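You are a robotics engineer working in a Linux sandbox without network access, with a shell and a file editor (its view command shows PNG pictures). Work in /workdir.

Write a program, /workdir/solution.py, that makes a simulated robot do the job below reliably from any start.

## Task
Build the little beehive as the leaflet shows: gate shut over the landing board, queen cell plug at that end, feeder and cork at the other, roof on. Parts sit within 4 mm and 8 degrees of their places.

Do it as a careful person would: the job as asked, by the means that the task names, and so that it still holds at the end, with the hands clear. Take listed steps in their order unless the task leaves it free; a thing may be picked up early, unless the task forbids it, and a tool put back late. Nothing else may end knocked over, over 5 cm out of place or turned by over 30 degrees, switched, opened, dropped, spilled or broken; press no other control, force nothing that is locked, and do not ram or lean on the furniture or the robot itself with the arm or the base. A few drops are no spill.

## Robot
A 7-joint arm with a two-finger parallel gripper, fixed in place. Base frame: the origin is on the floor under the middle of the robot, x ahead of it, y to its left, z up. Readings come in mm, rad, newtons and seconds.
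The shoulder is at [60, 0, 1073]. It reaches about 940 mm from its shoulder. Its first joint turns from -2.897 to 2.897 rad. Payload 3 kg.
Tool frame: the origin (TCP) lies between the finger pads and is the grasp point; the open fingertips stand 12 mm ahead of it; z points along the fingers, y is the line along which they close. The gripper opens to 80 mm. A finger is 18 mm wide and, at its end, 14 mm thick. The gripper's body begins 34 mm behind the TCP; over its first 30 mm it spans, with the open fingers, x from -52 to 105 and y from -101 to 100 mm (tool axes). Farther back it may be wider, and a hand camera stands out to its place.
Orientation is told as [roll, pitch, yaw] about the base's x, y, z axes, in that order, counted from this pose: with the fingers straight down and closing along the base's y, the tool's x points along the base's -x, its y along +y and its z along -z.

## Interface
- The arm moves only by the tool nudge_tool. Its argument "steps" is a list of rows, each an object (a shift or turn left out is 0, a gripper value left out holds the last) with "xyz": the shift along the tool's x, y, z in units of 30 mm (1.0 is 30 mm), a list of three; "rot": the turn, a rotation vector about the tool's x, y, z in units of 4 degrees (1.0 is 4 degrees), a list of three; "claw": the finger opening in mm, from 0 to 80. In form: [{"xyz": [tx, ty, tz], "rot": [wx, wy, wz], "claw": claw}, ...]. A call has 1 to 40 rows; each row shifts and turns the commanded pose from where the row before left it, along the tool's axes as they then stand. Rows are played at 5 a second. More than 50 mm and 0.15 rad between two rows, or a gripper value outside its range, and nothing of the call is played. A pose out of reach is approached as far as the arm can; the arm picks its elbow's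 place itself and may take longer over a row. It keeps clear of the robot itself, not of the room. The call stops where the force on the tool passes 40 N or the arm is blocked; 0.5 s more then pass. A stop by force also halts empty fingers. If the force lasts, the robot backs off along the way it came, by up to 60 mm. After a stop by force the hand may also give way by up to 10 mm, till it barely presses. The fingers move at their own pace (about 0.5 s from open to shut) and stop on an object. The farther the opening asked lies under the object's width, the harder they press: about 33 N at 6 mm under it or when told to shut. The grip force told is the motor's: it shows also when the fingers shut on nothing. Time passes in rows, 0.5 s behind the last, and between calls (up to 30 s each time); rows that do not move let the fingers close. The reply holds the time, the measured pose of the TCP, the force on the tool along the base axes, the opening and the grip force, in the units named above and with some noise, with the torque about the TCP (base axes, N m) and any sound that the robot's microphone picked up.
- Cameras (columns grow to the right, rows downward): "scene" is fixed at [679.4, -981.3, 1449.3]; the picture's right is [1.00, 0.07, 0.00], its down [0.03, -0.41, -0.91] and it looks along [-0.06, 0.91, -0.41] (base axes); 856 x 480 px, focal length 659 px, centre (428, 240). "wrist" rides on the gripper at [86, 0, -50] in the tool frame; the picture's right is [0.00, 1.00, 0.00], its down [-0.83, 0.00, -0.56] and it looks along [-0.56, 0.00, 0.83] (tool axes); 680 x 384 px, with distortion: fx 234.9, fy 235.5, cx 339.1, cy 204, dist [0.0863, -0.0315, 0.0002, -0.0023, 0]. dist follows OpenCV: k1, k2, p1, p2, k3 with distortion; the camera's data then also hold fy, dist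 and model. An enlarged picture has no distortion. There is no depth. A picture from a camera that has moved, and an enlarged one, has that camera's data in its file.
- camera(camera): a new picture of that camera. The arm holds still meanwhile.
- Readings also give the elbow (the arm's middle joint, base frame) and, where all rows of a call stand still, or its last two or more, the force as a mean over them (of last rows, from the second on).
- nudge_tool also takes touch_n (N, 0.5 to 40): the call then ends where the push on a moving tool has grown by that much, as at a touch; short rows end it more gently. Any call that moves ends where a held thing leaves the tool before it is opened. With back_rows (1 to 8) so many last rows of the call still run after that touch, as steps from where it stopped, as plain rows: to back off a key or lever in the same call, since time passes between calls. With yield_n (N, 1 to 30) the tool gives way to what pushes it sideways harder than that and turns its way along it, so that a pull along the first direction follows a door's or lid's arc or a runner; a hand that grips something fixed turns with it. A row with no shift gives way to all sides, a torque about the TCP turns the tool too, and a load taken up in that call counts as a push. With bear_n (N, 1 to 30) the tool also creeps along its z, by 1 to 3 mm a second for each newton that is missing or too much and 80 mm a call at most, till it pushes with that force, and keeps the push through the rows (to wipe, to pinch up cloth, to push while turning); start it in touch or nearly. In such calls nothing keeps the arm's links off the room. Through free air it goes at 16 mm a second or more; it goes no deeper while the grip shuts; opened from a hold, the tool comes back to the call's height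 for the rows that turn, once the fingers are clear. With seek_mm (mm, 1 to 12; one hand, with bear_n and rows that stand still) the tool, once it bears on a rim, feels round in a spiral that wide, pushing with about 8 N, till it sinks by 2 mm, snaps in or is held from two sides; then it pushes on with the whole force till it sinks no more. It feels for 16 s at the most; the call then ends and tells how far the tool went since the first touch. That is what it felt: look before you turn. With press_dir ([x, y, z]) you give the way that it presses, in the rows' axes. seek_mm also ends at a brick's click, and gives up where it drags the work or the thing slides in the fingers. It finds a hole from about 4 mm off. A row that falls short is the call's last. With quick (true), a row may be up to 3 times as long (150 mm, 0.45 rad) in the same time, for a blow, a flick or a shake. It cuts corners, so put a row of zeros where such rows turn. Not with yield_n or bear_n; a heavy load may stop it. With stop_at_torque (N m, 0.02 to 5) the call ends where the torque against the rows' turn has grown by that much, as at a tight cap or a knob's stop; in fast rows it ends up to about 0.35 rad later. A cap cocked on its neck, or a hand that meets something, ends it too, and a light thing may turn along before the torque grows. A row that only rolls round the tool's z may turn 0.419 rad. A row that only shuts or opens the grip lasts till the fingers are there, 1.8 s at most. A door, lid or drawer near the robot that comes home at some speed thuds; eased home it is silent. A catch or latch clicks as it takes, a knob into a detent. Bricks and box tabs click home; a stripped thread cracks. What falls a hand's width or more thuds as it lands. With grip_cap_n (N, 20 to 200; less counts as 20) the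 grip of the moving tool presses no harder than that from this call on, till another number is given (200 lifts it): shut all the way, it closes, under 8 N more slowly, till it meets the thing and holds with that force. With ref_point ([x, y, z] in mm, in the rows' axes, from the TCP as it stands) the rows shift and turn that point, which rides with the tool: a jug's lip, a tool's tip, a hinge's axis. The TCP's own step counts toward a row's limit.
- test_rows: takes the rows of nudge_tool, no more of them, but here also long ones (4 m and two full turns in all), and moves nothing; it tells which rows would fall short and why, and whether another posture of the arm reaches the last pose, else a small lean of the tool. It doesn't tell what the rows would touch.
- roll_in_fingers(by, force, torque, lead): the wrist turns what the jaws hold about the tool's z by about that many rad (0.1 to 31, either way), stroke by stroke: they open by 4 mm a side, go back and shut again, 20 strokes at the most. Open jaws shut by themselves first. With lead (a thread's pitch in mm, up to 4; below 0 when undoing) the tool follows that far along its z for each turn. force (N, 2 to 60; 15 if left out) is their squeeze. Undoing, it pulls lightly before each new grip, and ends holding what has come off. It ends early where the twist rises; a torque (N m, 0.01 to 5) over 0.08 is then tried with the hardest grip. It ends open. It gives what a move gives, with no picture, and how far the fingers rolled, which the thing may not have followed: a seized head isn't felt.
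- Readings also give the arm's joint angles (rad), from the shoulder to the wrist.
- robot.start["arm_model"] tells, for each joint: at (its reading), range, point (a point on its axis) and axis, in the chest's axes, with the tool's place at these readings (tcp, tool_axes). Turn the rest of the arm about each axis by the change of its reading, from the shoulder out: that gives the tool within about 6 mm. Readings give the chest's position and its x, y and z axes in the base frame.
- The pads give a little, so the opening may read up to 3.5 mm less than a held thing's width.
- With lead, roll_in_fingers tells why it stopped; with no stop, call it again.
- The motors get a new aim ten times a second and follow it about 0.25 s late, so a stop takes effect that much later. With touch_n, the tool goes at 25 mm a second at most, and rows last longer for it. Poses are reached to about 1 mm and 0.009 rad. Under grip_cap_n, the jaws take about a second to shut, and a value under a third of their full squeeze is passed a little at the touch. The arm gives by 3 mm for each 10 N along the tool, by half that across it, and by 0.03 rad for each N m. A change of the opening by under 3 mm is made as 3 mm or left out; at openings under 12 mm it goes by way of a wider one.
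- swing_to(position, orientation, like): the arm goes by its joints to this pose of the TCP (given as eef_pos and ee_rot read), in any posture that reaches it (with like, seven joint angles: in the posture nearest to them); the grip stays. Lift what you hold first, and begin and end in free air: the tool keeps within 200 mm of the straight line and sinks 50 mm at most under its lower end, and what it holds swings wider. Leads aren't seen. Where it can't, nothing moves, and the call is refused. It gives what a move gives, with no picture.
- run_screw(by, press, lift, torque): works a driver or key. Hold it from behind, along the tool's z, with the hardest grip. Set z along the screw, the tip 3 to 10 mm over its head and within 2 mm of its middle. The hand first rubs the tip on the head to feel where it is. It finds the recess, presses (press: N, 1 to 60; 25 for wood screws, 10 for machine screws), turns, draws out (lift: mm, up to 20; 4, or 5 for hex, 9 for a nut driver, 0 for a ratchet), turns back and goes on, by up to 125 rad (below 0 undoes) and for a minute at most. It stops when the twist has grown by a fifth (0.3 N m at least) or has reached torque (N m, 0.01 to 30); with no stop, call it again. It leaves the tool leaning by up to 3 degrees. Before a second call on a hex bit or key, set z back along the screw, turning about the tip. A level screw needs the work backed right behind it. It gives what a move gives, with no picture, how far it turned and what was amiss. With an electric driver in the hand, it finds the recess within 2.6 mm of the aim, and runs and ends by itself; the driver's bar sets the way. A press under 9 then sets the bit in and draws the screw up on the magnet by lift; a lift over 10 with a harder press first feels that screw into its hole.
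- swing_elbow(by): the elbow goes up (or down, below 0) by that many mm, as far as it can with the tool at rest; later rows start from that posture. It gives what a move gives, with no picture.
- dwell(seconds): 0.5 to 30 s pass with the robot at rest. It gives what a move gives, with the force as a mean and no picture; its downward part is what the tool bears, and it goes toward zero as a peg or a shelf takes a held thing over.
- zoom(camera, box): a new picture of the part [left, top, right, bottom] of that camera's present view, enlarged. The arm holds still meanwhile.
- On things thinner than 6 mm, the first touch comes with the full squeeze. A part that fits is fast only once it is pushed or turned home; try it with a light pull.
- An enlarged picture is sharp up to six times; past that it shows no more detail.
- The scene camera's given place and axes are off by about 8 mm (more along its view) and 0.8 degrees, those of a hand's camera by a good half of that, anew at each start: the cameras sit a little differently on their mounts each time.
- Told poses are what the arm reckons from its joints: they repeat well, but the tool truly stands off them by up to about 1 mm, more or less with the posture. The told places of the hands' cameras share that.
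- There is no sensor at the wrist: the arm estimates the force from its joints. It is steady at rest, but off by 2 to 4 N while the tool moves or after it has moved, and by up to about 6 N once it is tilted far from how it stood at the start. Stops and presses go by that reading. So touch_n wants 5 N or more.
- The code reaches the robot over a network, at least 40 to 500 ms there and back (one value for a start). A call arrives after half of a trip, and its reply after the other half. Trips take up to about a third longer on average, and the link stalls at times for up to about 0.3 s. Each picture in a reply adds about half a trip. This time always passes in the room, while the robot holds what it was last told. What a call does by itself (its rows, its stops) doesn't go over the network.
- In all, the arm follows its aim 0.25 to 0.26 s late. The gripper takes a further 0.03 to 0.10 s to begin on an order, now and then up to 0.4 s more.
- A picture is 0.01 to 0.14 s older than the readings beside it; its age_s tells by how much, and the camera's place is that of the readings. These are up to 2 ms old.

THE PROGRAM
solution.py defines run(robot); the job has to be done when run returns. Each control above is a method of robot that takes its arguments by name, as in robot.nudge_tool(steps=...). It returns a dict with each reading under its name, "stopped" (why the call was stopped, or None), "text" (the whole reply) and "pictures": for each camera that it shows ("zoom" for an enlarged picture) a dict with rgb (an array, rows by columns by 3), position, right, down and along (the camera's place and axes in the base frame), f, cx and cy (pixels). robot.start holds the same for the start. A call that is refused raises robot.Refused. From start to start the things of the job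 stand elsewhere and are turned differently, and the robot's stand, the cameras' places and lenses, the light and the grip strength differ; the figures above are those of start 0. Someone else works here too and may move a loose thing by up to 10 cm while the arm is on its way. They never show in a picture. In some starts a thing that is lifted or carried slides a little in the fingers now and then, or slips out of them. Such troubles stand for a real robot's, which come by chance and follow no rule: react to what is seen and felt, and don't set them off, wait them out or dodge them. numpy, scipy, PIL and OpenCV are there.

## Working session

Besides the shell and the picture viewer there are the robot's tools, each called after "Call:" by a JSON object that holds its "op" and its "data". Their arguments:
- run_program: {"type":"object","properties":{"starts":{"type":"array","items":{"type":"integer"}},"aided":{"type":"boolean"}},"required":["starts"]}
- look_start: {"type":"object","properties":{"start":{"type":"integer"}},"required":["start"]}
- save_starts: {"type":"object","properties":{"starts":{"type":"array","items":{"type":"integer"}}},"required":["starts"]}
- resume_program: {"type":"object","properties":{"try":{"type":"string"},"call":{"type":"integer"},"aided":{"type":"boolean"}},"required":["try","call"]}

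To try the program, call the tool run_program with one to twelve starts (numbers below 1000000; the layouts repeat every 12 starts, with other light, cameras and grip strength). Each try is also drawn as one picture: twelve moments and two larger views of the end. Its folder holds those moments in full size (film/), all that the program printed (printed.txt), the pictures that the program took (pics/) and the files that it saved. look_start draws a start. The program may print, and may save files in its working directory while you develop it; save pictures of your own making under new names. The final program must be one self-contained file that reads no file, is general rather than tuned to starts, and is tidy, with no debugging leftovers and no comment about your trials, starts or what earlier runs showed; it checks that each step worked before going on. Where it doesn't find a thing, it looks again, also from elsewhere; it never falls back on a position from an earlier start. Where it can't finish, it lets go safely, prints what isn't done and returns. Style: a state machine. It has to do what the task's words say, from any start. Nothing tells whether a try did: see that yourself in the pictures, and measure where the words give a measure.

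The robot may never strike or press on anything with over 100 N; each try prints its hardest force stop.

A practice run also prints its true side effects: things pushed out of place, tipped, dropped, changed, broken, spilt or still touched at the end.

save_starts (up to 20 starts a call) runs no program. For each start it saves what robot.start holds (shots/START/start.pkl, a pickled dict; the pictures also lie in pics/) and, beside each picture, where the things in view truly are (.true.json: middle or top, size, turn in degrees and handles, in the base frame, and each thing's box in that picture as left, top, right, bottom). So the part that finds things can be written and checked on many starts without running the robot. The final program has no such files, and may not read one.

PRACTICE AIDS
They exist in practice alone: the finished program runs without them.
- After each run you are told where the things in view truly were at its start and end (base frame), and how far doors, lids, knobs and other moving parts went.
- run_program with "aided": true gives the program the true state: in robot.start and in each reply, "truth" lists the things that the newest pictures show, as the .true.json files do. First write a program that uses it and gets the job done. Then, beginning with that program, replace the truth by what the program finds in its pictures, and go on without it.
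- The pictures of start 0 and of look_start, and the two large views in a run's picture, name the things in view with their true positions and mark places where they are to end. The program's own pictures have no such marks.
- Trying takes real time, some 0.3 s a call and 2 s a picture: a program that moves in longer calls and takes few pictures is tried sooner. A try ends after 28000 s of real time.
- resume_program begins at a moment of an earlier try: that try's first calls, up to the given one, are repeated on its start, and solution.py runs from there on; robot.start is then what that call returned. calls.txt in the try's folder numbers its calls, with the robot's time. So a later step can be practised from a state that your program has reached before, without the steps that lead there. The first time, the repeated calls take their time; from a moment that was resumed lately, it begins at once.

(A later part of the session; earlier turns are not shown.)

View /workdir/runs/033_start128/film.png

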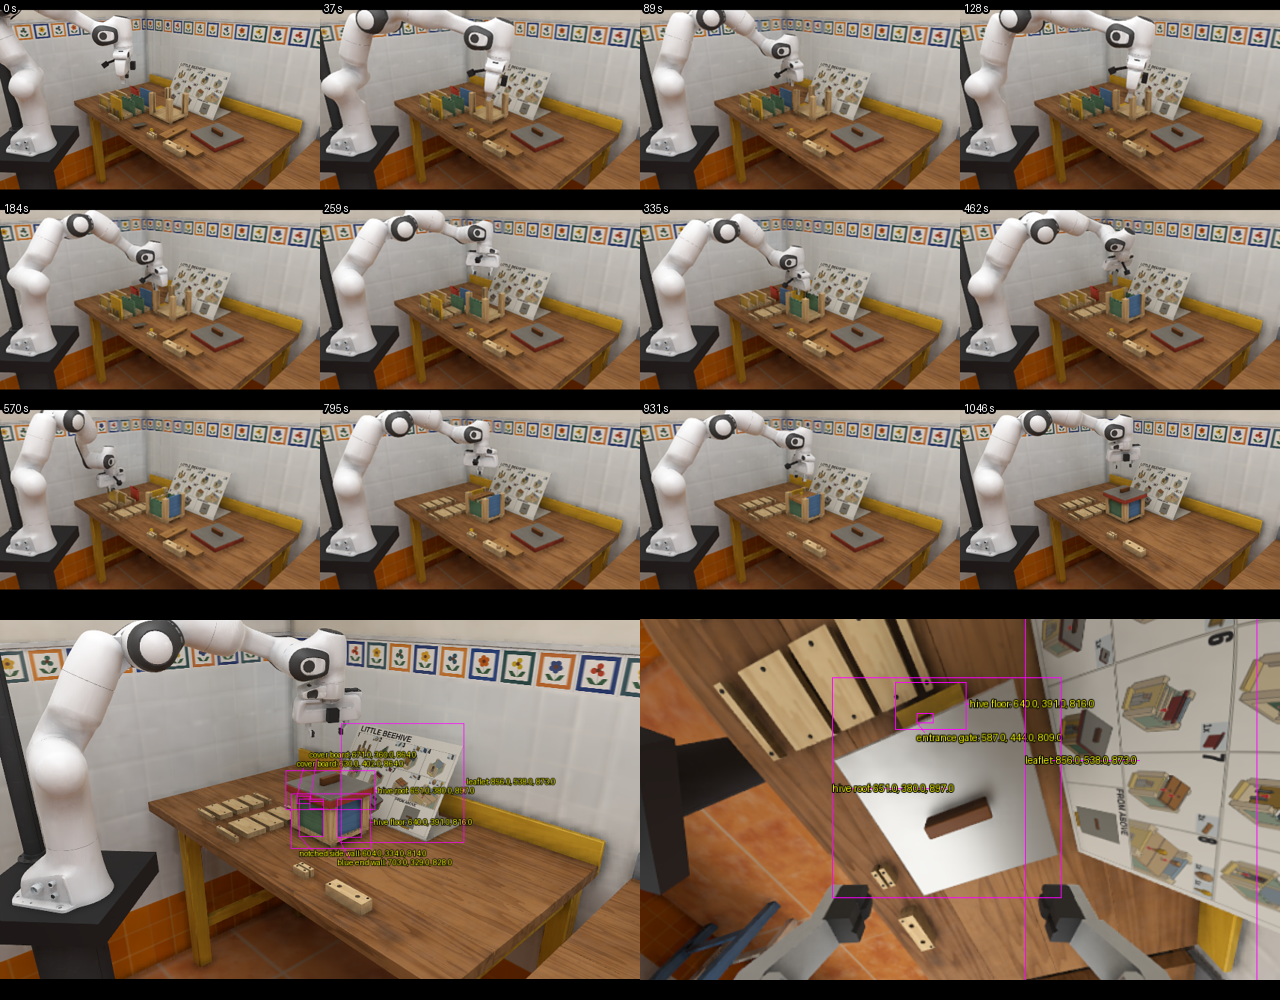

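```bash
cd /workdir; cp -r src src_033; cat src/10_geometry.py src/20_parts.py
```

```text
"""Builds the little beehive.

Lengths are in mm, angles in degrees unless a name says otherwise, and poses
are 4x4 matrices.  Every part has a solid model that is fitted to the edges in
the wrist camera's pictures.  A state machine follows the leaflet's steps and
checks each one in a fresh picture before it goes on.
"""
import collections
import contextlib
import dataclasses
import functools
import heapq
import itertools

import cv2
import numpy as np
from scipy.optimize import least_squares
from scipy.spatial.transform import Rotation

# ---------------------------------------------------------------- geometry

UP = np.array([0.0, 0.0, 1.0])


def shift(x=0.0, y=0.0, z=0.0):
    pose = np.eye(4)
    pose[:3, 3] = x, y, z
    return pose


def twist(six):
    """The pose for a shift (mm) and a rotation vector (rad)."""
    pose = shift(*six[:3])
    pose[:3, :3] = Rotation.from_rotvec(six[3:]).as_matrix()
    return pose


def untwist(pose):
    return np.r_[pose[:3, 3], Rotation.from_matrix(pose[:3, :3]).as_rotvec()]


def turn(axis, degrees):
    i, j = {"x": (1, 2), "y": (2, 0), "z": (0, 1)}[axis]
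    c, s = np.cos(np.radians(degrees)), np.sin(np.radians(degrees))
    pose = np.eye(4)
    pose[i, i], pose[i, j], pose[j, i], pose[j, j] = c, -s, s, c
    return pose


def inv(pose):
    back = np.eye(4)
    back[:3, :3] = pose[:3, :3].T
    back[:3, 3] = -pose[:3, :3].T @ pose[:3, 3]
    return back


def apply(pose, points):
    return np.asarray(points, float) @ pose[:3, :3].T + pose[:3, 3]


def unit(vectors):
    return vectors / np.maximum(np.linalg.norm(vectors, axis=-1, keepdims=True), 1e-9)


def cross(a, b):
    return np.array([a[1] * b[2] - a[2] * b[1], a[2] * b[0] - a[0] * b[2], a[0] * b[1] - a[1] * b[0]])


def heading(vector):
    return np.degrees(np.arctan2(vector[1], vector[0]))


def angle_between(a, b):
    return np.degrees(np.arccos(np.clip(unit(a) @ unit(b), -1, 1)))


def apart(a, b):
    """The distance and the angle between two poses."""
    six = untwist(inv(a) @ b)
    return np.linalg.norm(six[:3]), np.degrees(np.linalg.norm(six[3:]))


def blend(a, b, share):
    """The pose on the straight way from a to b."""
    return a @ twist(untwist(inv(a) @ b) * share)


def raised(pose, height):
    return shift(z=height) @ pose


def levelled(pose):
    """The upright pose with the same place and heading."""
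    return shift(*pose[:3, 3]) @ turn("z", heading(pose[:3, 0]))


class Prism:
    """A convex outline drawn out along z, on the way to which it may grow or shrink by the taper."""

    def __init__(self, outline, bottom, top, paint, taper=1.0):
        self.outline, self.paint = np.array(outline, float), paint
        self.bottom, self.top, self.taper = bottom, top, taper
        self.round = len(outline) > 4
        foot = np.c_[self.outline, np.full(len(outline), bottom)]
        sides = unit(np.cross(np.roll(foot, -1, 0) - foot, foot * (taper - 1, taper - 1, 0) + (top - bottom) * UP))
        self.normals = np.vstack([sides, -UP, UP])
        self.offsets = np.r_[(sides * foot).sum(1), -bottom, top]

    def edges(self):
        """Yields the two ends, the two faces' normals and whether the edge is only a limb."""
        for k, here in enumerate(self.outline):
            there = self.outline[(k + 1) % len(self.outline)]
            side = self.normals[k]
            yield np.r_[here, self.bottom], np.r_[there, self.bottom], side, -UP, False
            yield np.r_[here * self.taper, self.top], np.r_[there * self.taper, self.top], side, UP, False
            before = self.normals[(k - 1) % len(self.outline)]
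            yield np.r_[here, self.bottom], np.r_[here * self.taper, self.top], side, before, self.round

    def faces(self, spacing):
        """Yields points spread over the faces, clear of the edges, each with its normal."""
        low, high = np.r_[self.outline.min(0), self.bottom], np.r_[self.outline.max(0), self.top]
        counts = np.maximum(np.round((high - low) / spacing), 1)
        grid = [a + (b - a) * (np.arange(n) + 0.5) / n for a, b, n in zip(low, high, counts)]
        for x, y in itertools.product(*grid[:2]):
            if (self.normals[:-2, :2] @ (x, y) < self.offsets[:-2] - 0.9).all():
                yield np.r_[x, y, self.bottom, -UP]
                yield np.r_[x, y, self.top, UP]
        for k in range(0, len(self.outline), 3 if self.round else 1):
            here, there = self.outline[k], self.outline[(k + 1) % len(self.outline)]
            count = max(1, round(np.linalg.norm(there - here) / spacing))
            for share, z in itertools.product((np.arange(count) + 0.5) / count, grid[2]):
                yield np.r_[here + share * (there - here), z, self.normals[k]]

    def distance(self, points):
        """A lower bound of the distance from the points; negative inside."""
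        return (points @ self.normals.T - self.offsets).max(1)

    def hides(self, points, eye):
        """Which points have this solid between them and the eye."""
        start = points @ self.normals.T - self.offsets + 0.15
        slope = (self.normals @ eye - self.offsets + 0.15) - start
        slope[abs(slope) < 1e-9] = 1e-9
        crossing = -start / slope
        enter = np.where(slope < 0, crossing, 0).max(1)
        leave = np.where(slope > 0, crossing, 1).min(1)
        return enter < leave


def box(x, y, z, paint=None):
    """A box from three ranges; a single number is a width about zero."""
    (x0, x1), (y0, y1), (z0, z1) = (sorted(r) if np.ndim(r) else (-r / 2, r / 2) for r in (x, y, z))
    return Prism([(x0, y0), (x1, y0), (x1, y1), (x0, y1)], z0, z1, paint)


def disc(diameter, z, paint=None, x=0.0, y=0.0, taper=1.0):
    around = np.linspace(0, 2 * np.pi, 24, endpoint=False)
    return Prism(np.c_[np.cos(around), np.sin(around)] * diameter / 2 + (x, y), *z, paint, taper)


def turned(profile, paint=None):
    """The solids of a turned piece, from its diameters at rising heights."""
    return [disc(a, (low, high), paint, taper=b / a) for (a, low), (b, high) in zip(profile, profile[1:])]


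class Shape:
    """A union of prisms, with points along its outer edges, round its marks and over its skin."""

    def __init__(self, solids, paint=None, marks=(), spacing=2.5):
        self.solids, self.marks = solids, marks
        rows = []
        for solid in list(solids) + list(marks):
            for a, b, first, second, limb in solid.edges():
                if solid in marks:
                    if second[2] < 1:
                        continue
                    first = UP
                count = max(1, int(round(np.linalg.norm(b - a) / spacing)))
                for share in (np.arange(count) + 0.5) / count:
                    rows.append(np.r_[a + share * (b - a), unit(b - a), first, second, limb])
        rows = np.array(rows)
        points, first, second = rows[:, :3], rows[:, 6:9], rows[:, 9:12]
        is_mark = (first == second).all(1)
        outer = np.ones(len(rows), bool)
        for probe in (first + second, first - 0.5 * second, second - 0.5 * first):
            outer &= self.distance(points + 0.1 * probe) > 0
        rows = rows[outer | is_mark]
        self.points, self.tangents = rows[:, :3], rows[:, 3:6]
        self.first, self.second, self.limb = rows[:, 6:9], rows[:, 9:12], rows[:, 12] > 0
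        self.low, self.high = self.points.min(0), self.points.max(0)
        self.middle = (self.low + self.high) / 2
        self.radius = np.linalg.norm(self.points - self.middle, axis=1).max()
        faces = [(row, solid.paint or paint) for solid in solids for row in solid.faces(3 * spacing)]
        rows = np.array([row for row, _ in faces])
        outer = self.distance(rows[:, :3] + 0.1 * rows[:, 3:]) > 0
        for mark in marks:
            outer &= mark.distance(rows[:, :3]) > 1
        self.skin, self.normals = rows[outer, :3], rows[outer, 3:]
        self.paints = np.array([name for _, name in faces])[outer]
        self.cloud = np.vstack([self.points[::2], self.skin])

    def distance(self, points):
        return np.min([solid.distance(points) for solid in self.solids], axis=0)

    def hides(self, points, eye):
        hidden = np.zeros(len(points), bool)
        rays = points - eye
        nearest = np.clip(rays @ (self.middle - eye) / (rays * rays).sum(1), 0, 1)
        near = np.linalg.norm(eye + nearest[:, None] * rays - self.middle, axis=1) < self.radius + 2
        if near.any():
            hidden[near] = np.any([solid.hides(points[near], eye) for solid in self.solids], axis=0)
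        return hidden

    def facing(self, eye):
        """Which edge points can show from the eye, if nothing is in between."""
        rays = eye - self.points
        first, second = (rays * self.first).sum(1) > 0, (rays * self.second).sum(1) > 0
        return np.where(self.limb, first != second, first | second)



def separation(a, a_pose, b, b_pose, limit):
    """How far two shapes are apart, up to the limit; negative where they overlap."""
    relative = inv(b_pose) @ a_pose
    if np.linalg.norm(apply(relative, a.middle) - b.middle) < a.radius + b.radius + limit:
        for points, shape in ((apply(relative, a.cloud), b), (apply(inv(relative), b.cloud), a)):
            near = points[((points > shape.low - max(limit, 0)) & (points < shape.high + max(limit, 0))).all(1)]
            if len(near):
                limit = min(limit, shape.distance(near).min())
    return limit

# ---------------------------------------------------------------- the kit

SIGNS = (1, -1)
RACKS = {"wall rack": {"blue": (0,), "side": (69.8, 139.9)}, "frame rack": {"frame": (-65, 0, 65)}}
WALLS, PEGS = ("side", "blue", "entrance"), ("plug", "cork")
RACKED, SMALL = (*WALLS, "frame"), ("stand", *PEGS)
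FLOOR_TOP, SIDE_TOP, POST_TOP, BLOCK_TOP = 24.0, 124.0, 152.0, 30.0


def hive_shape():
    solids = [box(162, 178.2, (14, FLOOR_TOP)), box(100, (-119, -89.3), (16, FLOOR_TOP), "yellow")]
    post = [((57.3, 81), (65.3, 89.1)), ((72.3, 81), (59.3, 65.3)),
            ((51.3, 59.75), (59.3, 67.8)), ((51.3, 57.3), (80.3, 89.1))]
    for a, b, (x, y) in itertools.product(SIGNS, SIGNS, post):
        solids.append(box(np.multiply(x, a), np.multiply(y, b), (FLOOR_TOP, POST_TOP)))
    return Shape(solids, "pine")


def side_shape():
    ends = [-64.45] + [y + side for y in (-45, -15, 15, 45) for side in (-5.9, 5.9)] + [64.45]
    teeth = [box(ends[k:k + 2], 10.8, (90, 99.8)) for k in range(0, 10, 2)]
    return Shape([box(128.9, 10.8, (0, 90))] + teeth, "green")


def entrance_shape():
    solids = [box(112.9, 10.8, (14, 127.9))]
    for a in SIGNS:
        solids += [box((13 * a, 56.45 * a), 10.8, (0, 14)),
                   box((18.8 * a, 26 * a), (-11.9, -5.4), (0, 55.7), "metal"),
                   box((13 * a, 26 * a), (-14.6, -11.9), (0, 55.7), "metal")]
    return Shape(solids, "yellow", spacing=2)


def frame_shape():
    bars = [box((49 * a, 55 * a), 14, (0, 75)) for a in SIGNS]
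    return Shape(bars + [box(110, 13.9, (75, 83.8)), box(142, 9.8, (76, 83.8)),
                         box(98, 14, (0, 6)), box(98, 3, (6, 75), "wax")], "pine")


def feeder_shape():
    solids = [box(95, 15, (0, 2))]
    for a in SIGNS:
        solids += [box(99.4, (7.5 * a, 9.7 * a), (0, 83.8)), box((47.5 * a, 49.7 * a), 15, (0, 83.8)),
                   box((49.7 * a, 70.9 * a), 9.8, (76, 83.8))]
    return Shape(solids, "red")


def cover_shape():
    lips = [box((72.6 * a, 80.6 * a), 57.1, (0, 8)) for a in SIGNS]
    return Shape(lips + [box(161.2, 57.1, (8, 15.8))], "oak", [disc(12, (8, 15.8))])


def roof_shape():
    solids = [box(181, 197, (24, 27.8), "metal"), box(167, 183, (21, 24)), box(69.6, 15.6, (27.8, 52), "teak")]
    for a in SIGNS:
        solids += [box((83.5 * a, 90.5 * a), 197, (0, 24)), box(167, (91.5 * a, 98.5 * a), (0, 24))]
    return Shape(solids, "rust", spacing=3)


def stand_shape():
    screws = [disc(6.3, (0, 21.5), x=15 * a, y=9 * b) for a in SIGNS for b in SIGNS]
    return Shape([box(50, (3.3 * a, 15 * a), (0, 21.5)) for a in SIGNS], "pine", screws, spacing=2)


def block_shape():
    holes = [disc(12.5, (0, 29.8), x=30 * a) for a in SIGNS]
    screws = [disc(6.3, (0, 29.8), x=52 * a, y=10.8 * a) for a in SIGNS]
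    return Shape([box(120, 36, (0, 29.8))], "pine", holes + screws)


def rack_shape(width, ends):
    return Shape([box(width, ends[k:k + 2], (0, 18)) for k in range(0, len(ends), 2)], "pine", spacing=4)


SHAPES = {
    "hive": hive_shape(),
    "side": side_shape(),
    "entrance": entrance_shape(),
    "blue": Shape([box(112.9, 10.8, (0, 127.9))], "blue"),
    "gate": Shape([box(35.9, 5, (0, 89.8)), box(15.8, (-17.6, -2.5), (68, 87.7), "teak")], "metal", spacing=1.5),
    "frame": frame_shape(),
    "feeder": feeder_shape(),
    "cover": cover_shape(),
    "plug": Shape(turned([(20, 0), (20, 12), (17.8, 14)]) + turned([(10, -10), (11, -8), (11, 0)])
                  + turned([(4, -28), (8, -23), (8.6, -10)], "cell"), "amber", spacing=1.5),
    "cork": Shape(turned([(20.2, 0), (21, 10), (18, 14)]) + turned([(9.2, -8), (11, -5.5), (11, 0)]), "cork", spacing=1.5),
    "roof": roof_shape(),
    "stand": stand_shape(),
    "block": block_shape(),
    "wall rack": rack_shape(109, (-18.4, -6.5, 6.5, 63.3, 76.3, 133.2, 146.6, 214, 245, 256.4)),
    "frame rack": rack_shape(99, (-152, -140.4, -118.8, -73, -56.9, -8.1, 8.1, 56.9, 73.3, 84.7)),
    "leaflet": Shape([box(420, 2, (0, 306))], "metal", spacing=5),
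    "easel": Shape([box(470, (-2, 22), (0, 330))], "metal", spacing=6),
}


def laid(kind, axis="x", degrees=0, spin=0):
    """The pose of a thing that is spun and tipped over like this and rests on the plane z = 0."""
    pose = turn(axis, degrees) @ turn("z", spin)
    return raised(pose, -apply(pose, SHAPES[kind].points)[:, 2].min())


# How things stand on the table, and how else they may come to rest, the more usual ways first.
STANCES = {kind: np.eye(4) for kind in SHAPES}
STANCES.update(gate=laid("gate", "x", 77.5), plug=laid("plug", "x", 90), cork=laid("cork", "x", 90),
               leaflet=laid("leaflet", "x", -30))
RESTS = {kind: [stance] for kind, stance in STANCES.items()}
RESTS["gate"] += [laid("gate", "x", 100), laid("gate", "x", -90), np.eye(4), *(laid("gate", "x", 90, 57 * a) for a in SIGNS)]
RESTS["plug"] += [laid("plug", "x", angle) for angle in (76.3, 180)]
RESTS["cork"] += [laid("cork", "x", angle) for angle in (0, 55, 180)]
USUAL_RESTS = {"gate": 4, "wall rack": 0, "frame rack": 0}
ON_END = {"side": 90, "entrance": 90, "blue": 90, "frame": 78.1, "feeder": 74.4}
LEANS = {"gate": 3, "plug": 0.3, "cork": 0.3, "leaflet": 1, "side": 0.5, "entrance": 0.5, "blue": 0.5, "frame": 0.5}


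def finger_solids(gap, margin=0.0):
    steps = ((0, 14.4, -6, 12, 18), (8, 18, -10, -6, 19), (10, 20.2, -14, -10, 19), (11, 22.3, -18, -14, 20),
             (11, 25.5, -34, -18, 22))
    return [box(width + 2 * margin, np.multiply((gap / 2 + inner - margin, gap / 2 + outer + margin), a),
                (back - margin, front + margin))
            for a in SIGNS for inner, outer, back, front, width in steps]


@functools.lru_cache(None)
def hand_shape(gap):
    """The gripper in the tool frame, with its camera and the wrist behind it."""
    solids = [box(38, 202, (-64, -34)), box(58, 204, (-115, -64)), box((-53, -29), 26, (-81, -43)),
              box((70, 106), 26, (-84, -49)), box((28, 70), 12, (-100, -68)), disc(104, (-260, -115))]
    return Shape(solids + finger_solids(gap), spacing=4)


@functools.lru_cache(None)
def blind_shape(gap):
    """What the gripper hides from its own camera."""
    return Shape([box(42, 204, (-64, -32))] + finger_solids(gap, 1.5), spacing=20)
```

```bash
cd /workdir; cat src/30_arm.py src/40_vision.py
```

```text
# ---------------------------------------------------------------- the arm

DOWN = turn("y", 180)
UPPER_ARM, FOREARM, WRIST_OFFSET, HAND_LENGTH, LINK_RADIUS = 326.6, 392.8, 88.0, 207.0, 62.0
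FOREARM_SKEW, STRUT_OFFSET, CLOSEST_WRIST = 0.212, 70.0, 290.0
FINGERTIP = 12.0
MAX_ROWS = 40


class Setback(Exception):
    """A step did not work out and has to be begun again."""


def tool_pose(reply):
    return shift(*reply["eef_pos"]) @ twist(
        np.r_[0, 0, 0, Rotation.from_euler("xyz", reply["ee_rot"]).as_rotvec()]) @ DOWN


def rows_through(start, poses):
    rows = []
    for a, b in zip([start] + poses, poses):
        step = untwist(inv(a) @ b)
        rows.append({"xyz": (step[:3] / 30).tolist(), "rot": (np.degrees(step[3:]) / 4).tolist()})
    return rows


def divide(start, poses, step, angle=7.5):
    """The way through the poses in steps no longer than given."""
    way = []
    for a, b in zip([start] + poses, poses):
        distance, rotation = apart(a, b)
        count = int(np.ceil(max(distance / step, rotation / angle) - 1e-6))
        way += [blend(a, b, (k + 1) / count) for k in range(count)]
    return way or poses[-1:]


class Arm:
    """Moves the tool through poses in the base frame and keeps the latest readings."""

    def __init__(self, robot):
        self.robot = robot
        self.shoulder = np.add(robot.start["chest position"], robot.start["arm_model"]["point"][0])
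        self.note(robot.start)
        self.aim = self.pose

    def note(self, reply):
        self.pose = tool_pose(reply)
        self.gap = reply["finger_gap"]
        self.force = np.array(reply["ft_force"])
        self.joints, self.elbow = np.array(reply["joint angles"]), np.array(reply["elbow"])
        self.stopped = reply["stopped"]

    def follow(self, way, rest=0, **options):
        """Plays one row for each pose; tells whether the tool got to the last."""
        way = way + way[-1:] * rest
        for first in range(0, len(way), MAX_ROWS):
            part = way[first:first + MAX_ROWS]
            start = self.aim
            reply = self.robot.nudge_tool(steps=rows_through(start, part), **options)
            self.note(reply)
            distance, rotation = apart(self.pose, part[-1])
            short = "out of reach" in reply["text"] and (distance > 3 or rotation > 1.5)
            self.aim = self.pose if self.stopped or short else part[-1]
            if self.stopped and "row's line" in self.stopped:
                self.aim = min(divide(start, part, 0.25, 1), key=lambda pose: np.linalg.norm(pose[:3, 3] - self.pose[:3, 3]))
            if self.stopped or short or distance > 15 or rotation > 5:
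                log("  off", self.polar(part[-1]), six(inv(part[-1]) @ self.pose), np.round(self.leeway(part[-1])), self.joints)
                return False
        return True

    def move(self, *poses, speed=150, rest=0, **options):
        """Goes straight from pose to pose."""
        return self.follow(divide(self.aim, list(poses), speed / 5), rest, **options)

    def go(self, *poses, **options):
        """A move that has to arrive."""
        if not self.move(*poses, **options):
            raise Setback(f"the arm did not arrive ({self.stopped or 'out of reach'})")

    def feel(self, pose, force=6, speed=20):
        """Goes straight towards the pose until something is touched."""
        length = apart(self.aim, pose)[0]
        near = blend(self.aim, pose, max(0, 1 - 9 / max(length, 1)))
        way = divide(self.aim, [near], speed / 5) if length > 9 else []
        return self.follow(way + divide(near, [pose], 1.5), touch_n=force)

    def fingers(self, opening, **options):
        self.note(self.robot.nudge_tool(steps=[{"claw": float(np.clip(opening, 0, 80))}], **options))

    def raise_elbow(self):
        """Brings the elbow back up if it has drifted to the side."""
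        if np.linalg.norm(self.elbow - self.shoulder - self.posture(self.pose)[1]) > 35:
            log("  elbow", self.joints, (self.elbow - self.shoulder - self.posture(self.pose)[1]).round())
            self.note(self.robot.swing_elbow(by=300))
            log("  elbow", self.joints, (self.elbow - self.shoulder - self.posture(self.pose)[1]).round())

    def untwine(self):
        """Takes the arm, by its joints, out of a twisted posture; the tool must be high over everything."""
        bearing, _, height, *_ = self.polar(self.pose)
        pose = self.from_polar([bearing, 560, height, 0, 0, 45])
        orientation = Rotation.from_matrix((pose @ DOWN)[:3, :3]).as_euler("xyz")
        self.note(self.robot.swing_to(position=pose[:3, 3].tolist(), orientation=orientation.tolist(),
                                      like=[np.radians(bearing), 0.1, 0, 2, 0, 1.1, -0.8]))
        self.aim = self.pose

    def posture(self, pose):
        """The wrist and the elbow, seen from the shoulder, and the axes of the forearm and of the wrist's hinge."""
        axis = pose[:3, 2]
        flange = pose[:3, 3] - HAND_LENGTH * axis - self.shoulder
        hinge = unit(cross(UP, flange))
        for _ in range(3):
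            wrist = flange - WRIST_OFFSET * unit(cross(axis, hinge))
            length, left = np.linalg.norm(wrist), unit(cross(UP, wrist))
            slope = np.arccos(min(1, (FOREARM ** 2 + length ** 2 - UPPER_ARM ** 2) / (2 * FOREARM * length)))
            link, forearm = ((np.cos(angle) * wrist + np.sin(angle) * cross(left, wrist)) / length
                             for angle in (slope, slope + FOREARM_SKEW))
            hinge = cross(forearm, axis)
            hinge = unit(hinge + (0.1 + max(0, -hinge @ left)) * left)
        return wrist, wrist - FOREARM * link, forearm, hinge

    def leeway(self, pose):
        """How far the arm is, in mm or degrees, from being stretched, from being cramped and from its last joint's stops."""
        wrist, _, forearm, hinge = self.posture(pose)
        axis, left, length = pose[:3, 2], unit(cross(UP, wrist)), np.linalg.norm(wrist)
        bend = np.degrees(np.arctan2(cross(forearm, axis) @ left, forearm @ axis))
        cramp = min(length - CLOSEST_WRIST, bend + 18, 12 + 1.5 * max(bend, 0) - np.degrees(abs(np.arcsin(axis @ left))))
        roll = self.polar(pose)[5]
        roll += (np.degrees(np.arctan2(pose[:3, 0] @ -hinge, pose[:3, 1] @ hinge)) - roll + 180) % 360 - 180
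        return UPPER_ARM + FOREARM - length, cramp, 164 - abs(roll - 45)

    def links(self, pose):
        """Points along the middle of the forearm and of the strut on its left side."""
        wrist, elbow, forearm, hinge = self.posture(pose)
        strut = wrist + STRUT_OFFSET * hinge
        return self.shoulder + np.vstack([np.linspace(wrist, elbow, 10), np.linspace(strut, strut - 150 * forearm, 5)])

    def polar(self, pose):
        """Bearing, radius, height, the lean in the frame of that bearing, and the roll about the tool."""
        offset = pose[:3, 3] - self.shoulder
        bearing = heading(offset)
        local = turn("z", -bearing) @ pose
        axis = cross(-UP, local[:3, 2])
        lean = unit(axis) * np.radians(angle_between(-UP, local[:3, 2]))
        roll = heading((inv(twist(np.r_[0, 0, 0, lean])) @ local @ DOWN)[:3, 0])
        return np.array([bearing, np.hypot(*offset[:2]), pose[2, 3], lean[0], lean[1], (roll + 135) % 360 - 135])

    def from_polar(self, values):
        bearing, radius, height, lean_x, lean_y, roll = values
        return (shift(*self.shoulder[:2]) @ turn("z", bearing) @ shift(radius, 0, height)
                @ twist([0, 0, 0, lean_x, lean_y, 0]) @ turn("z", roll) @ DOWN)

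    def within_reach(self, pose, spare=12):
        """The pose, moved towards the robot or away from it as far as it has to be."""
        values = self.polar(pose)
        while self.leeway(self.from_polar(values))[1] < 0 and values[1] < 700:
            values[1] += 10
        while self.leeway(self.from_polar(values))[0] < spare and values[1] > 300:
            values[1] -= 5
        return self.from_polar(values)

    def arc(self, start, goal):
        """Poses on a way round the shoulder that keeps the last joint within its range."""
        a, b = self.polar(start), self.polar(goal)
        change = b - a
        length = np.linalg.norm([np.radians(change[0]) * (a[1] + b[1]) / 2, change[1], change[2]])
        count = int(np.ceil(max(length / 130, abs(change[5]) / 35, np.linalg.norm(change[3:5]) / 0.4, 1e-6)))
        return [self.within_reach(self.from_polar(a + change * k / count), 6) for k in range(1, count)] + [goal]

    def can_follow(self, poses):
        """Asks the robot whether it would reach the poses, one after the other."""
        try:
            reply = self.robot.test_rows(steps=rows_through(self.aim, poses[:MAX_ROWS]))
        except self.robot.Refused:
            return False
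        return "would fall short" not in reply

# ---------------------------------------------------------------- pictures

PIXEL_CENTRE = 0.5


def camera_pose(picture):
    left, _, right = np.linalg.svd(np.c_[picture["right"], picture["down"], picture["along"]])
    pose = shift(*picture["position"])
    pose[:3, :3] = left @ right
    return pose


class Camera:
    """The wrist camera: where it is told to sit on the tool, and how it truly stands off that."""

    def __init__(self, robot, arm):
        self.robot, self.arm = robot, arm
        self.lens = robot.start["pictures"]["wrist"]
        self.size = np.array(self.lens["rgb"].shape[1::-1], float)
        self.seat = inv(arm.pose) @ camera_pose(self.lens)
        self.seats = [untwist(self.seat)]
        self.error = np.eye(4)
        self.table_tone = np.zeros(3)

    def shoot(self, points=None):
        """An enlarged picture round the points, or of nearly all that is in view."""
        low, high = np.array([70.0, 20.0]), self.size - (70, 56)
        if points is not None:
            local = apply(inv(self.arm.aim @ self.seat @ self.error), points)
            spots = local[:, :2] / np.maximum(local[:, 2:], 10) * self.lens["f"] + (self.lens["cx"], self.lens["cy"])
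            low, high = (np.clip(corner, (70, 5), self.size - (70, 40)) for corner in (spots.min(0), spots.max(0)))
        half = self.size / 2 * np.clip(((high - low) / self.size).max() * 1.08, 0.25, 0.9)
        middle = np.clip((low + high) / 2, half + 0.5, self.size - half - 0.5)
        reply = self.robot.zoom(camera="wrist", box=np.r_[middle - half, middle + half].tolist())
        view = View(reply["pictures"]["zoom"], self, self.arm.gap)
        if len(self.seats) < 14:
            self.seats.append(untwist(inv(self.arm.pose) @ view.told))
            self.seat = twist(np.mean(self.seats, axis=0))
        self.arm.aim = view.tool
        return view


class View:
    """One picture with its camera."""

    def __init__(self, picture, camera, gap):
        self.camera, self.hand = camera, blind_shape(round(gap))
        self.told = camera_pose(picture)
        self.focal = picture["f"]
        self.centre = np.array([picture["cx"], picture["cy"]]) - PIXEL_CENTRE
        self.image = cv2.GaussianBlur(picture["rgb"].astype(np.float32), (0, 0), 0.7)
        self.size = np.array(self.image.shape[1::-1])
        self.paintings = {}

    def tones(self):
        """The picture's tones, about as sharp as a chart can hold."""
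        return tone(cv2.GaussianBlur(self.image, (0, 0), self.focal / 500))

    def mask(self, bodies):
        """White where the picture shows neither the fingers nor the bodies, else black."""
        mask = np.full(self.image.shape[:2], 255, np.uint8)
        for shape, pose in [(self.hand, self.tool)] + [(body.shape, body.pose_in(self)) for body in bodies]:
            for solid in shape.solids:
                corners = apply(pose, [(x, y, z) for x, y in solid.outline for z in (solid.bottom, solid.top)])
                if apply(inv(self.pose), corners)[:, 2].min() > 5:
                    cv2.fillConvexPoly(mask, cv2.convexHull(self.project(corners)[0].astype(np.int32)), 0)
        return mask

    def painted(self, paint):
        if paint not in self.paintings:
            self.paintings[paint] = np.uint8(255 * likeness(self.tones - np.float32(self.camera.table_tone), paint))
        return self.paintings[paint]

    @property
    def pose(self):
        return self.told @ self.camera.error

    @property
    def tool(self):
        return self.told @ inv(self.camera.seat)

    def project(self, points):
        """The points' pixels, and whether they lie in the picture."""
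        local = apply(inv(self.pose), points)
        spots = local[..., :2] / np.maximum(local[..., 2:], 1) * self.focal + self.centre
        return spots, (local[..., 2] > 15) & (spots > 3).all(-1) & (spots < self.size - 4).all(-1)

    def shows(self, points, bodies):
        """Which points lie in the picture and are hidden neither by the hand nor by the bodies."""
        seen = self.project(points)[1]
        for shape, pose in [(self.hand, self.tool)] + [(body.shape, body.pose_in(self)) for body in bodies]:
            if seen.any():
                back = inv(pose)
                seen[seen] = ~shape.hides(apply(back, points[seen]), apply(back, self.pose[:3, 3]))
        return seen

    def sample(self, spots):
        spots = np.asarray(spots, np.float32)
        return cv2.remap(self.image, spots[..., 0], spots[..., 1], cv2.INTER_CUBIC, borderMode=cv2.BORDER_REPLICATE)


class Body:
    """A thing in the room.  While it is held, its pose is told in the tool frame."""

    def __init__(self, kind, pose=np.eye(4)):
        self.kind, self.shape, self.pose = kind, SHAPES[kind], pose
        self.held = self.lost = False
        self.riders = []

    @property
    def middle(self):
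        return apply(self.pose, self.shape.middle)

    @property
    def pivot(self):
        return shift() if self.held else shift(*self.middle)

    def base_in(self, view):
        return view.tool if self.held else np.eye(4)

    def pose_in(self, view):
        return self.base_in(view) @ self.pose

    def put(self, pose):
        """Gives the body a new pose and takes along what is built onto it."""
        change = pose @ inv(self.pose)
        for body in [self, *self.riders]:
            body.pose = twist(untwist(change @ body.pose))

    def twin(self, pose):
        """A body like this one, with all that is built onto it, at another pose."""
        twin = Body(self.kind, pose)
        twin.riders = [Body(rider.kind, pose @ inv(self.pose) @ rider.pose) for rider in self.riders]
        return twin

    def adjust(self, six):
        self.put(self.pivot @ twist(six) @ inv(self.pivot) @ self.pose)

# ---------------------------------------------------------------- fitting models to pictures

PROFILE_STEP = 0.5


def spread(x, y, z, about_x, about_y, about_z):
    """How unsure a pose is, in mm and degrees."""
    return np.r_[x, y, z, np.radians([about_x, about_y, about_z])]


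def on_table(distance, angle):
    return spread(distance, distance, 0.2, 0.02, 0.02, angle)


class Outline:
    """The edges that a body should show in a view, and the contrast that is found across them."""

    def __init__(self, body, view, others):
        self.body, self.view = body, view
        pose = body.pose_in(view)
        seen = body.shape.facing(apply(inv(pose), view.pose[:3, 3]))
        seen[seen] = view.shows(apply(pose, body.shape.points[seen]), {body, *others})
        self.points, self.tangents = body.shape.points[seen], body.shape.tangents[seen]
        spots, ahead = self.spots(), self.spots(0.5)
        clear = np.linalg.norm(ahead - spots, axis=1) > 0.12 * view.focal / self.local()[:, 2]
        self.points, self.tangents = self.points[clear], self.tangents[clear]

    def local(self):
        return apply(inv(self.view.pose) @ self.body.pose_in(self.view), self.points)

    def spots(self, along=0.0):
        return self.view.project(apply(self.body.pose_in(self.view), self.points + along * self.tangents))[0]

    def scan(self, reach):
        """Reads the picture across every edge point, so many pixels to both sides."""
        self.start = self.spots()
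        along = unit(self.spots(0.5) - self.start)
        self.across = np.c_[-along[:, 1], along[:, 0]]
        steps = np.arange(-np.ceil(reach) - 1, np.ceil(reach) + 1.1, PROFILE_STEP)
        line = self.start[:, None] + steps[:, None] * self.across[:, None]
        left, middle, right = (self.view.sample(line + side * along[:, None]) for side in (-1.2, 0, 1.2))
        mean = (left + middle + right) / 3
        self.steps = steps[1:-1]
        self.slope = np.linalg.norm(mean[:, 2:] - mean[:, :-2], axis=2)
        skew = np.linalg.norm(left - right, axis=2)[:, 1:-1] / 2.4
        contrast = np.maximum(self.slope - 1.2 * skew, 0) / (mean[:, 1:-1].mean(2) + 40)
        peaks = (self.slope >= np.roll(self.slope, 1, 1)) & (self.slope > np.roll(self.slope, -1, 1))
        peaks[:, [0, -1]] = False
        self.strength = np.where(peaks, contrast ** 2 / (contrast ** 2 + 0.035 ** 2), 0).astype(np.float32)

    def offsets(self, width):
        """How far across each point the likeliest edge lies, and how much it counts."""
        now = ((self.spots() - self.start) * self.across).sum(1)
        merit = self.strength * np.exp(-0.5 * ((self.steps - now[:, None]) / width) ** 2)
        rows, best = np.arange(len(now)), np.clip(merit.argmax(1), 1, len(self.steps) - 2)
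        before, peak, after = (self.slope[rows, best + k] for k in (-1, 0, 1))
        fine = np.clip((before - after) / np.minimum(before - 2 * peak + after, -1e-6), -1, 1) * PROFILE_STEP / 2
        return self.steps[best] + fine - now, self.strength[rows, best]

    def rates(self, mover):
        """How the points move across their edges with the mover's pose and with the camera's."""
        local = self.local()
        pull = np.c_[self.across, -(self.across * local[:, :2]).sum(1) / local[:, 2]] * self.view.focal / local[:, 2:]
        to_pivot = inv(mover.base_in(self.view) @ mover.pivot) @ self.view.pose
        turned = pull @ to_pivot[:3, :3].T
        return np.c_[turned, np.cross(apply(to_pivot, local), turned)], -np.c_[pull, np.cross(local, pull)]


def outlines_of(body, views, others):
    group = [body, *body.riders]
    lines = [Outline(member, view, [*others, *group]) for member in group for view in views]
    return [line for line in lines if len(line.points) >= 8]


def feel_out(body, views, others, doubt):
    """Tries many poses round the body's present one and moves it to the one with most edges."""
    lines = outlines_of(body, views, others)
    if not lines:
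        return
    for line in lines:
        line.scan(1)
    rates = np.vstack([line.rates(body)[0] for line in lines]) * doubt
    reach = np.clip(2.5 * np.quantile(np.linalg.norm(rates, axis=1), 0.9), 4, 70)
    for line in lines:
        line.scan(reach)
    random = np.random.default_rng(0)
    picks = random.permutation(len(rates))[:350]
    strength, rates = np.vstack([line.strength for line in lines])[picks], rates[picks].astype(np.float32)
    strength[:, [0, -1]] = 0
    tries, width = np.vstack([np.zeros(6), random.normal(size=(4000, 6))]), 0.3
    for _ in range(6):
        blur = max(0.8, width * reach / 8) / PROFILE_STEP
        soft = cv2.GaussianBlur(strength, (0, 1), blur) * blur * np.sqrt(2 * np.pi)
        columns = (tries.astype(np.float32) @ rates.T / PROFILE_STEP + soft.shape[1] / 2).astype(int)
        found = np.minimum(soft, 1)[np.arange(len(rates)), np.clip(columns, 0, soft.shape[1] - 1)]
        best = tries[np.argsort(0.004 * (tries ** 2).sum(1) - found.mean(1))[:40]]
        tries, width = np.vstack([best, np.repeat(best, 25, 0) + width * random.normal(size=(1000, 6))]), width * 0.6
    body.adjust(best[0] * doubt)


def settle(doubts, views, others, camera_doubt=None):
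    """Least squares on the nearest edges for the poses of the bodies and, if asked, for the camera's seat."""
    bodies, camera = list(doubts), views[0].camera
    scales = np.concatenate(list(doubts.values()) + [np.zeros(6) if camera_doubt is None else camera_doubt])
    total = np.zeros(len(scales))
    for widths in ((2.0, 1.5, 1.2), (1.0, 0.8, 0.8)):
        lines = [(body, line) for body in bodies for line in outlines_of(body, views, [*others, *bodies])]
        for _, line in lines:
            line.scan(3 * widths[0])
        for width in widths:
            matrix, vector = np.eye(len(scales)), -total
            for body, line in lines:
                offsets, weights = line.offsets(width)
                weights = weights / (1 + (offsets / (0.6 * width)) ** 2) * 2
                first = 6 * bodies.index(body)
                rates = np.zeros((len(offsets), len(scales)))
                rates[:, first:first + 6], rates[:, -6:] = line.rates(body)
                rates *= scales
                matrix, vector = matrix + rates.T @ (rates * weights[:, None]), vector + rates.T @ (offsets * weights)
            step = np.linalg.solve(matrix, vector)
            total = total + step
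            for body, six in zip(bodies, (step * scales).reshape(-1, 6)):
                body.adjust(six)
            camera.error = camera.error @ twist((step * scales)[-6:])


def edge_share(body, views, others):
    """The share of the body's edges that the pictures have where they should be."""
    found = []
    for line in outlines_of(body, views, others):
        line.scan(3)
        offsets, weights = line.offsets(1.0)
        found.append(weights * np.exp(-0.5 * (offsets / 0.9) ** 2))
    return float(np.concatenate(found).mean()) if found else 0.0


def fit(body, views, others, doubt):
    """Moves the body to where the pictures show it; tells how well it fits there."""
    feel_out(body, views, others, doubt)
    settle({body: doubt}, views, others)
    return edge_share(body, views, others)


def fit_either(body, views, others, narrow, wide, margin=0.07):
    """Fits the body within the narrow doubt, unless the wide one does better by the margin; tells whether it did."""
    start = body.pose
    share, pose = fit(body, views, others, narrow), body.pose
    body.put(start)
    if fit(body, views, others, wide) > share + margin:
        return True
    body.put(pose)
    return False
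```

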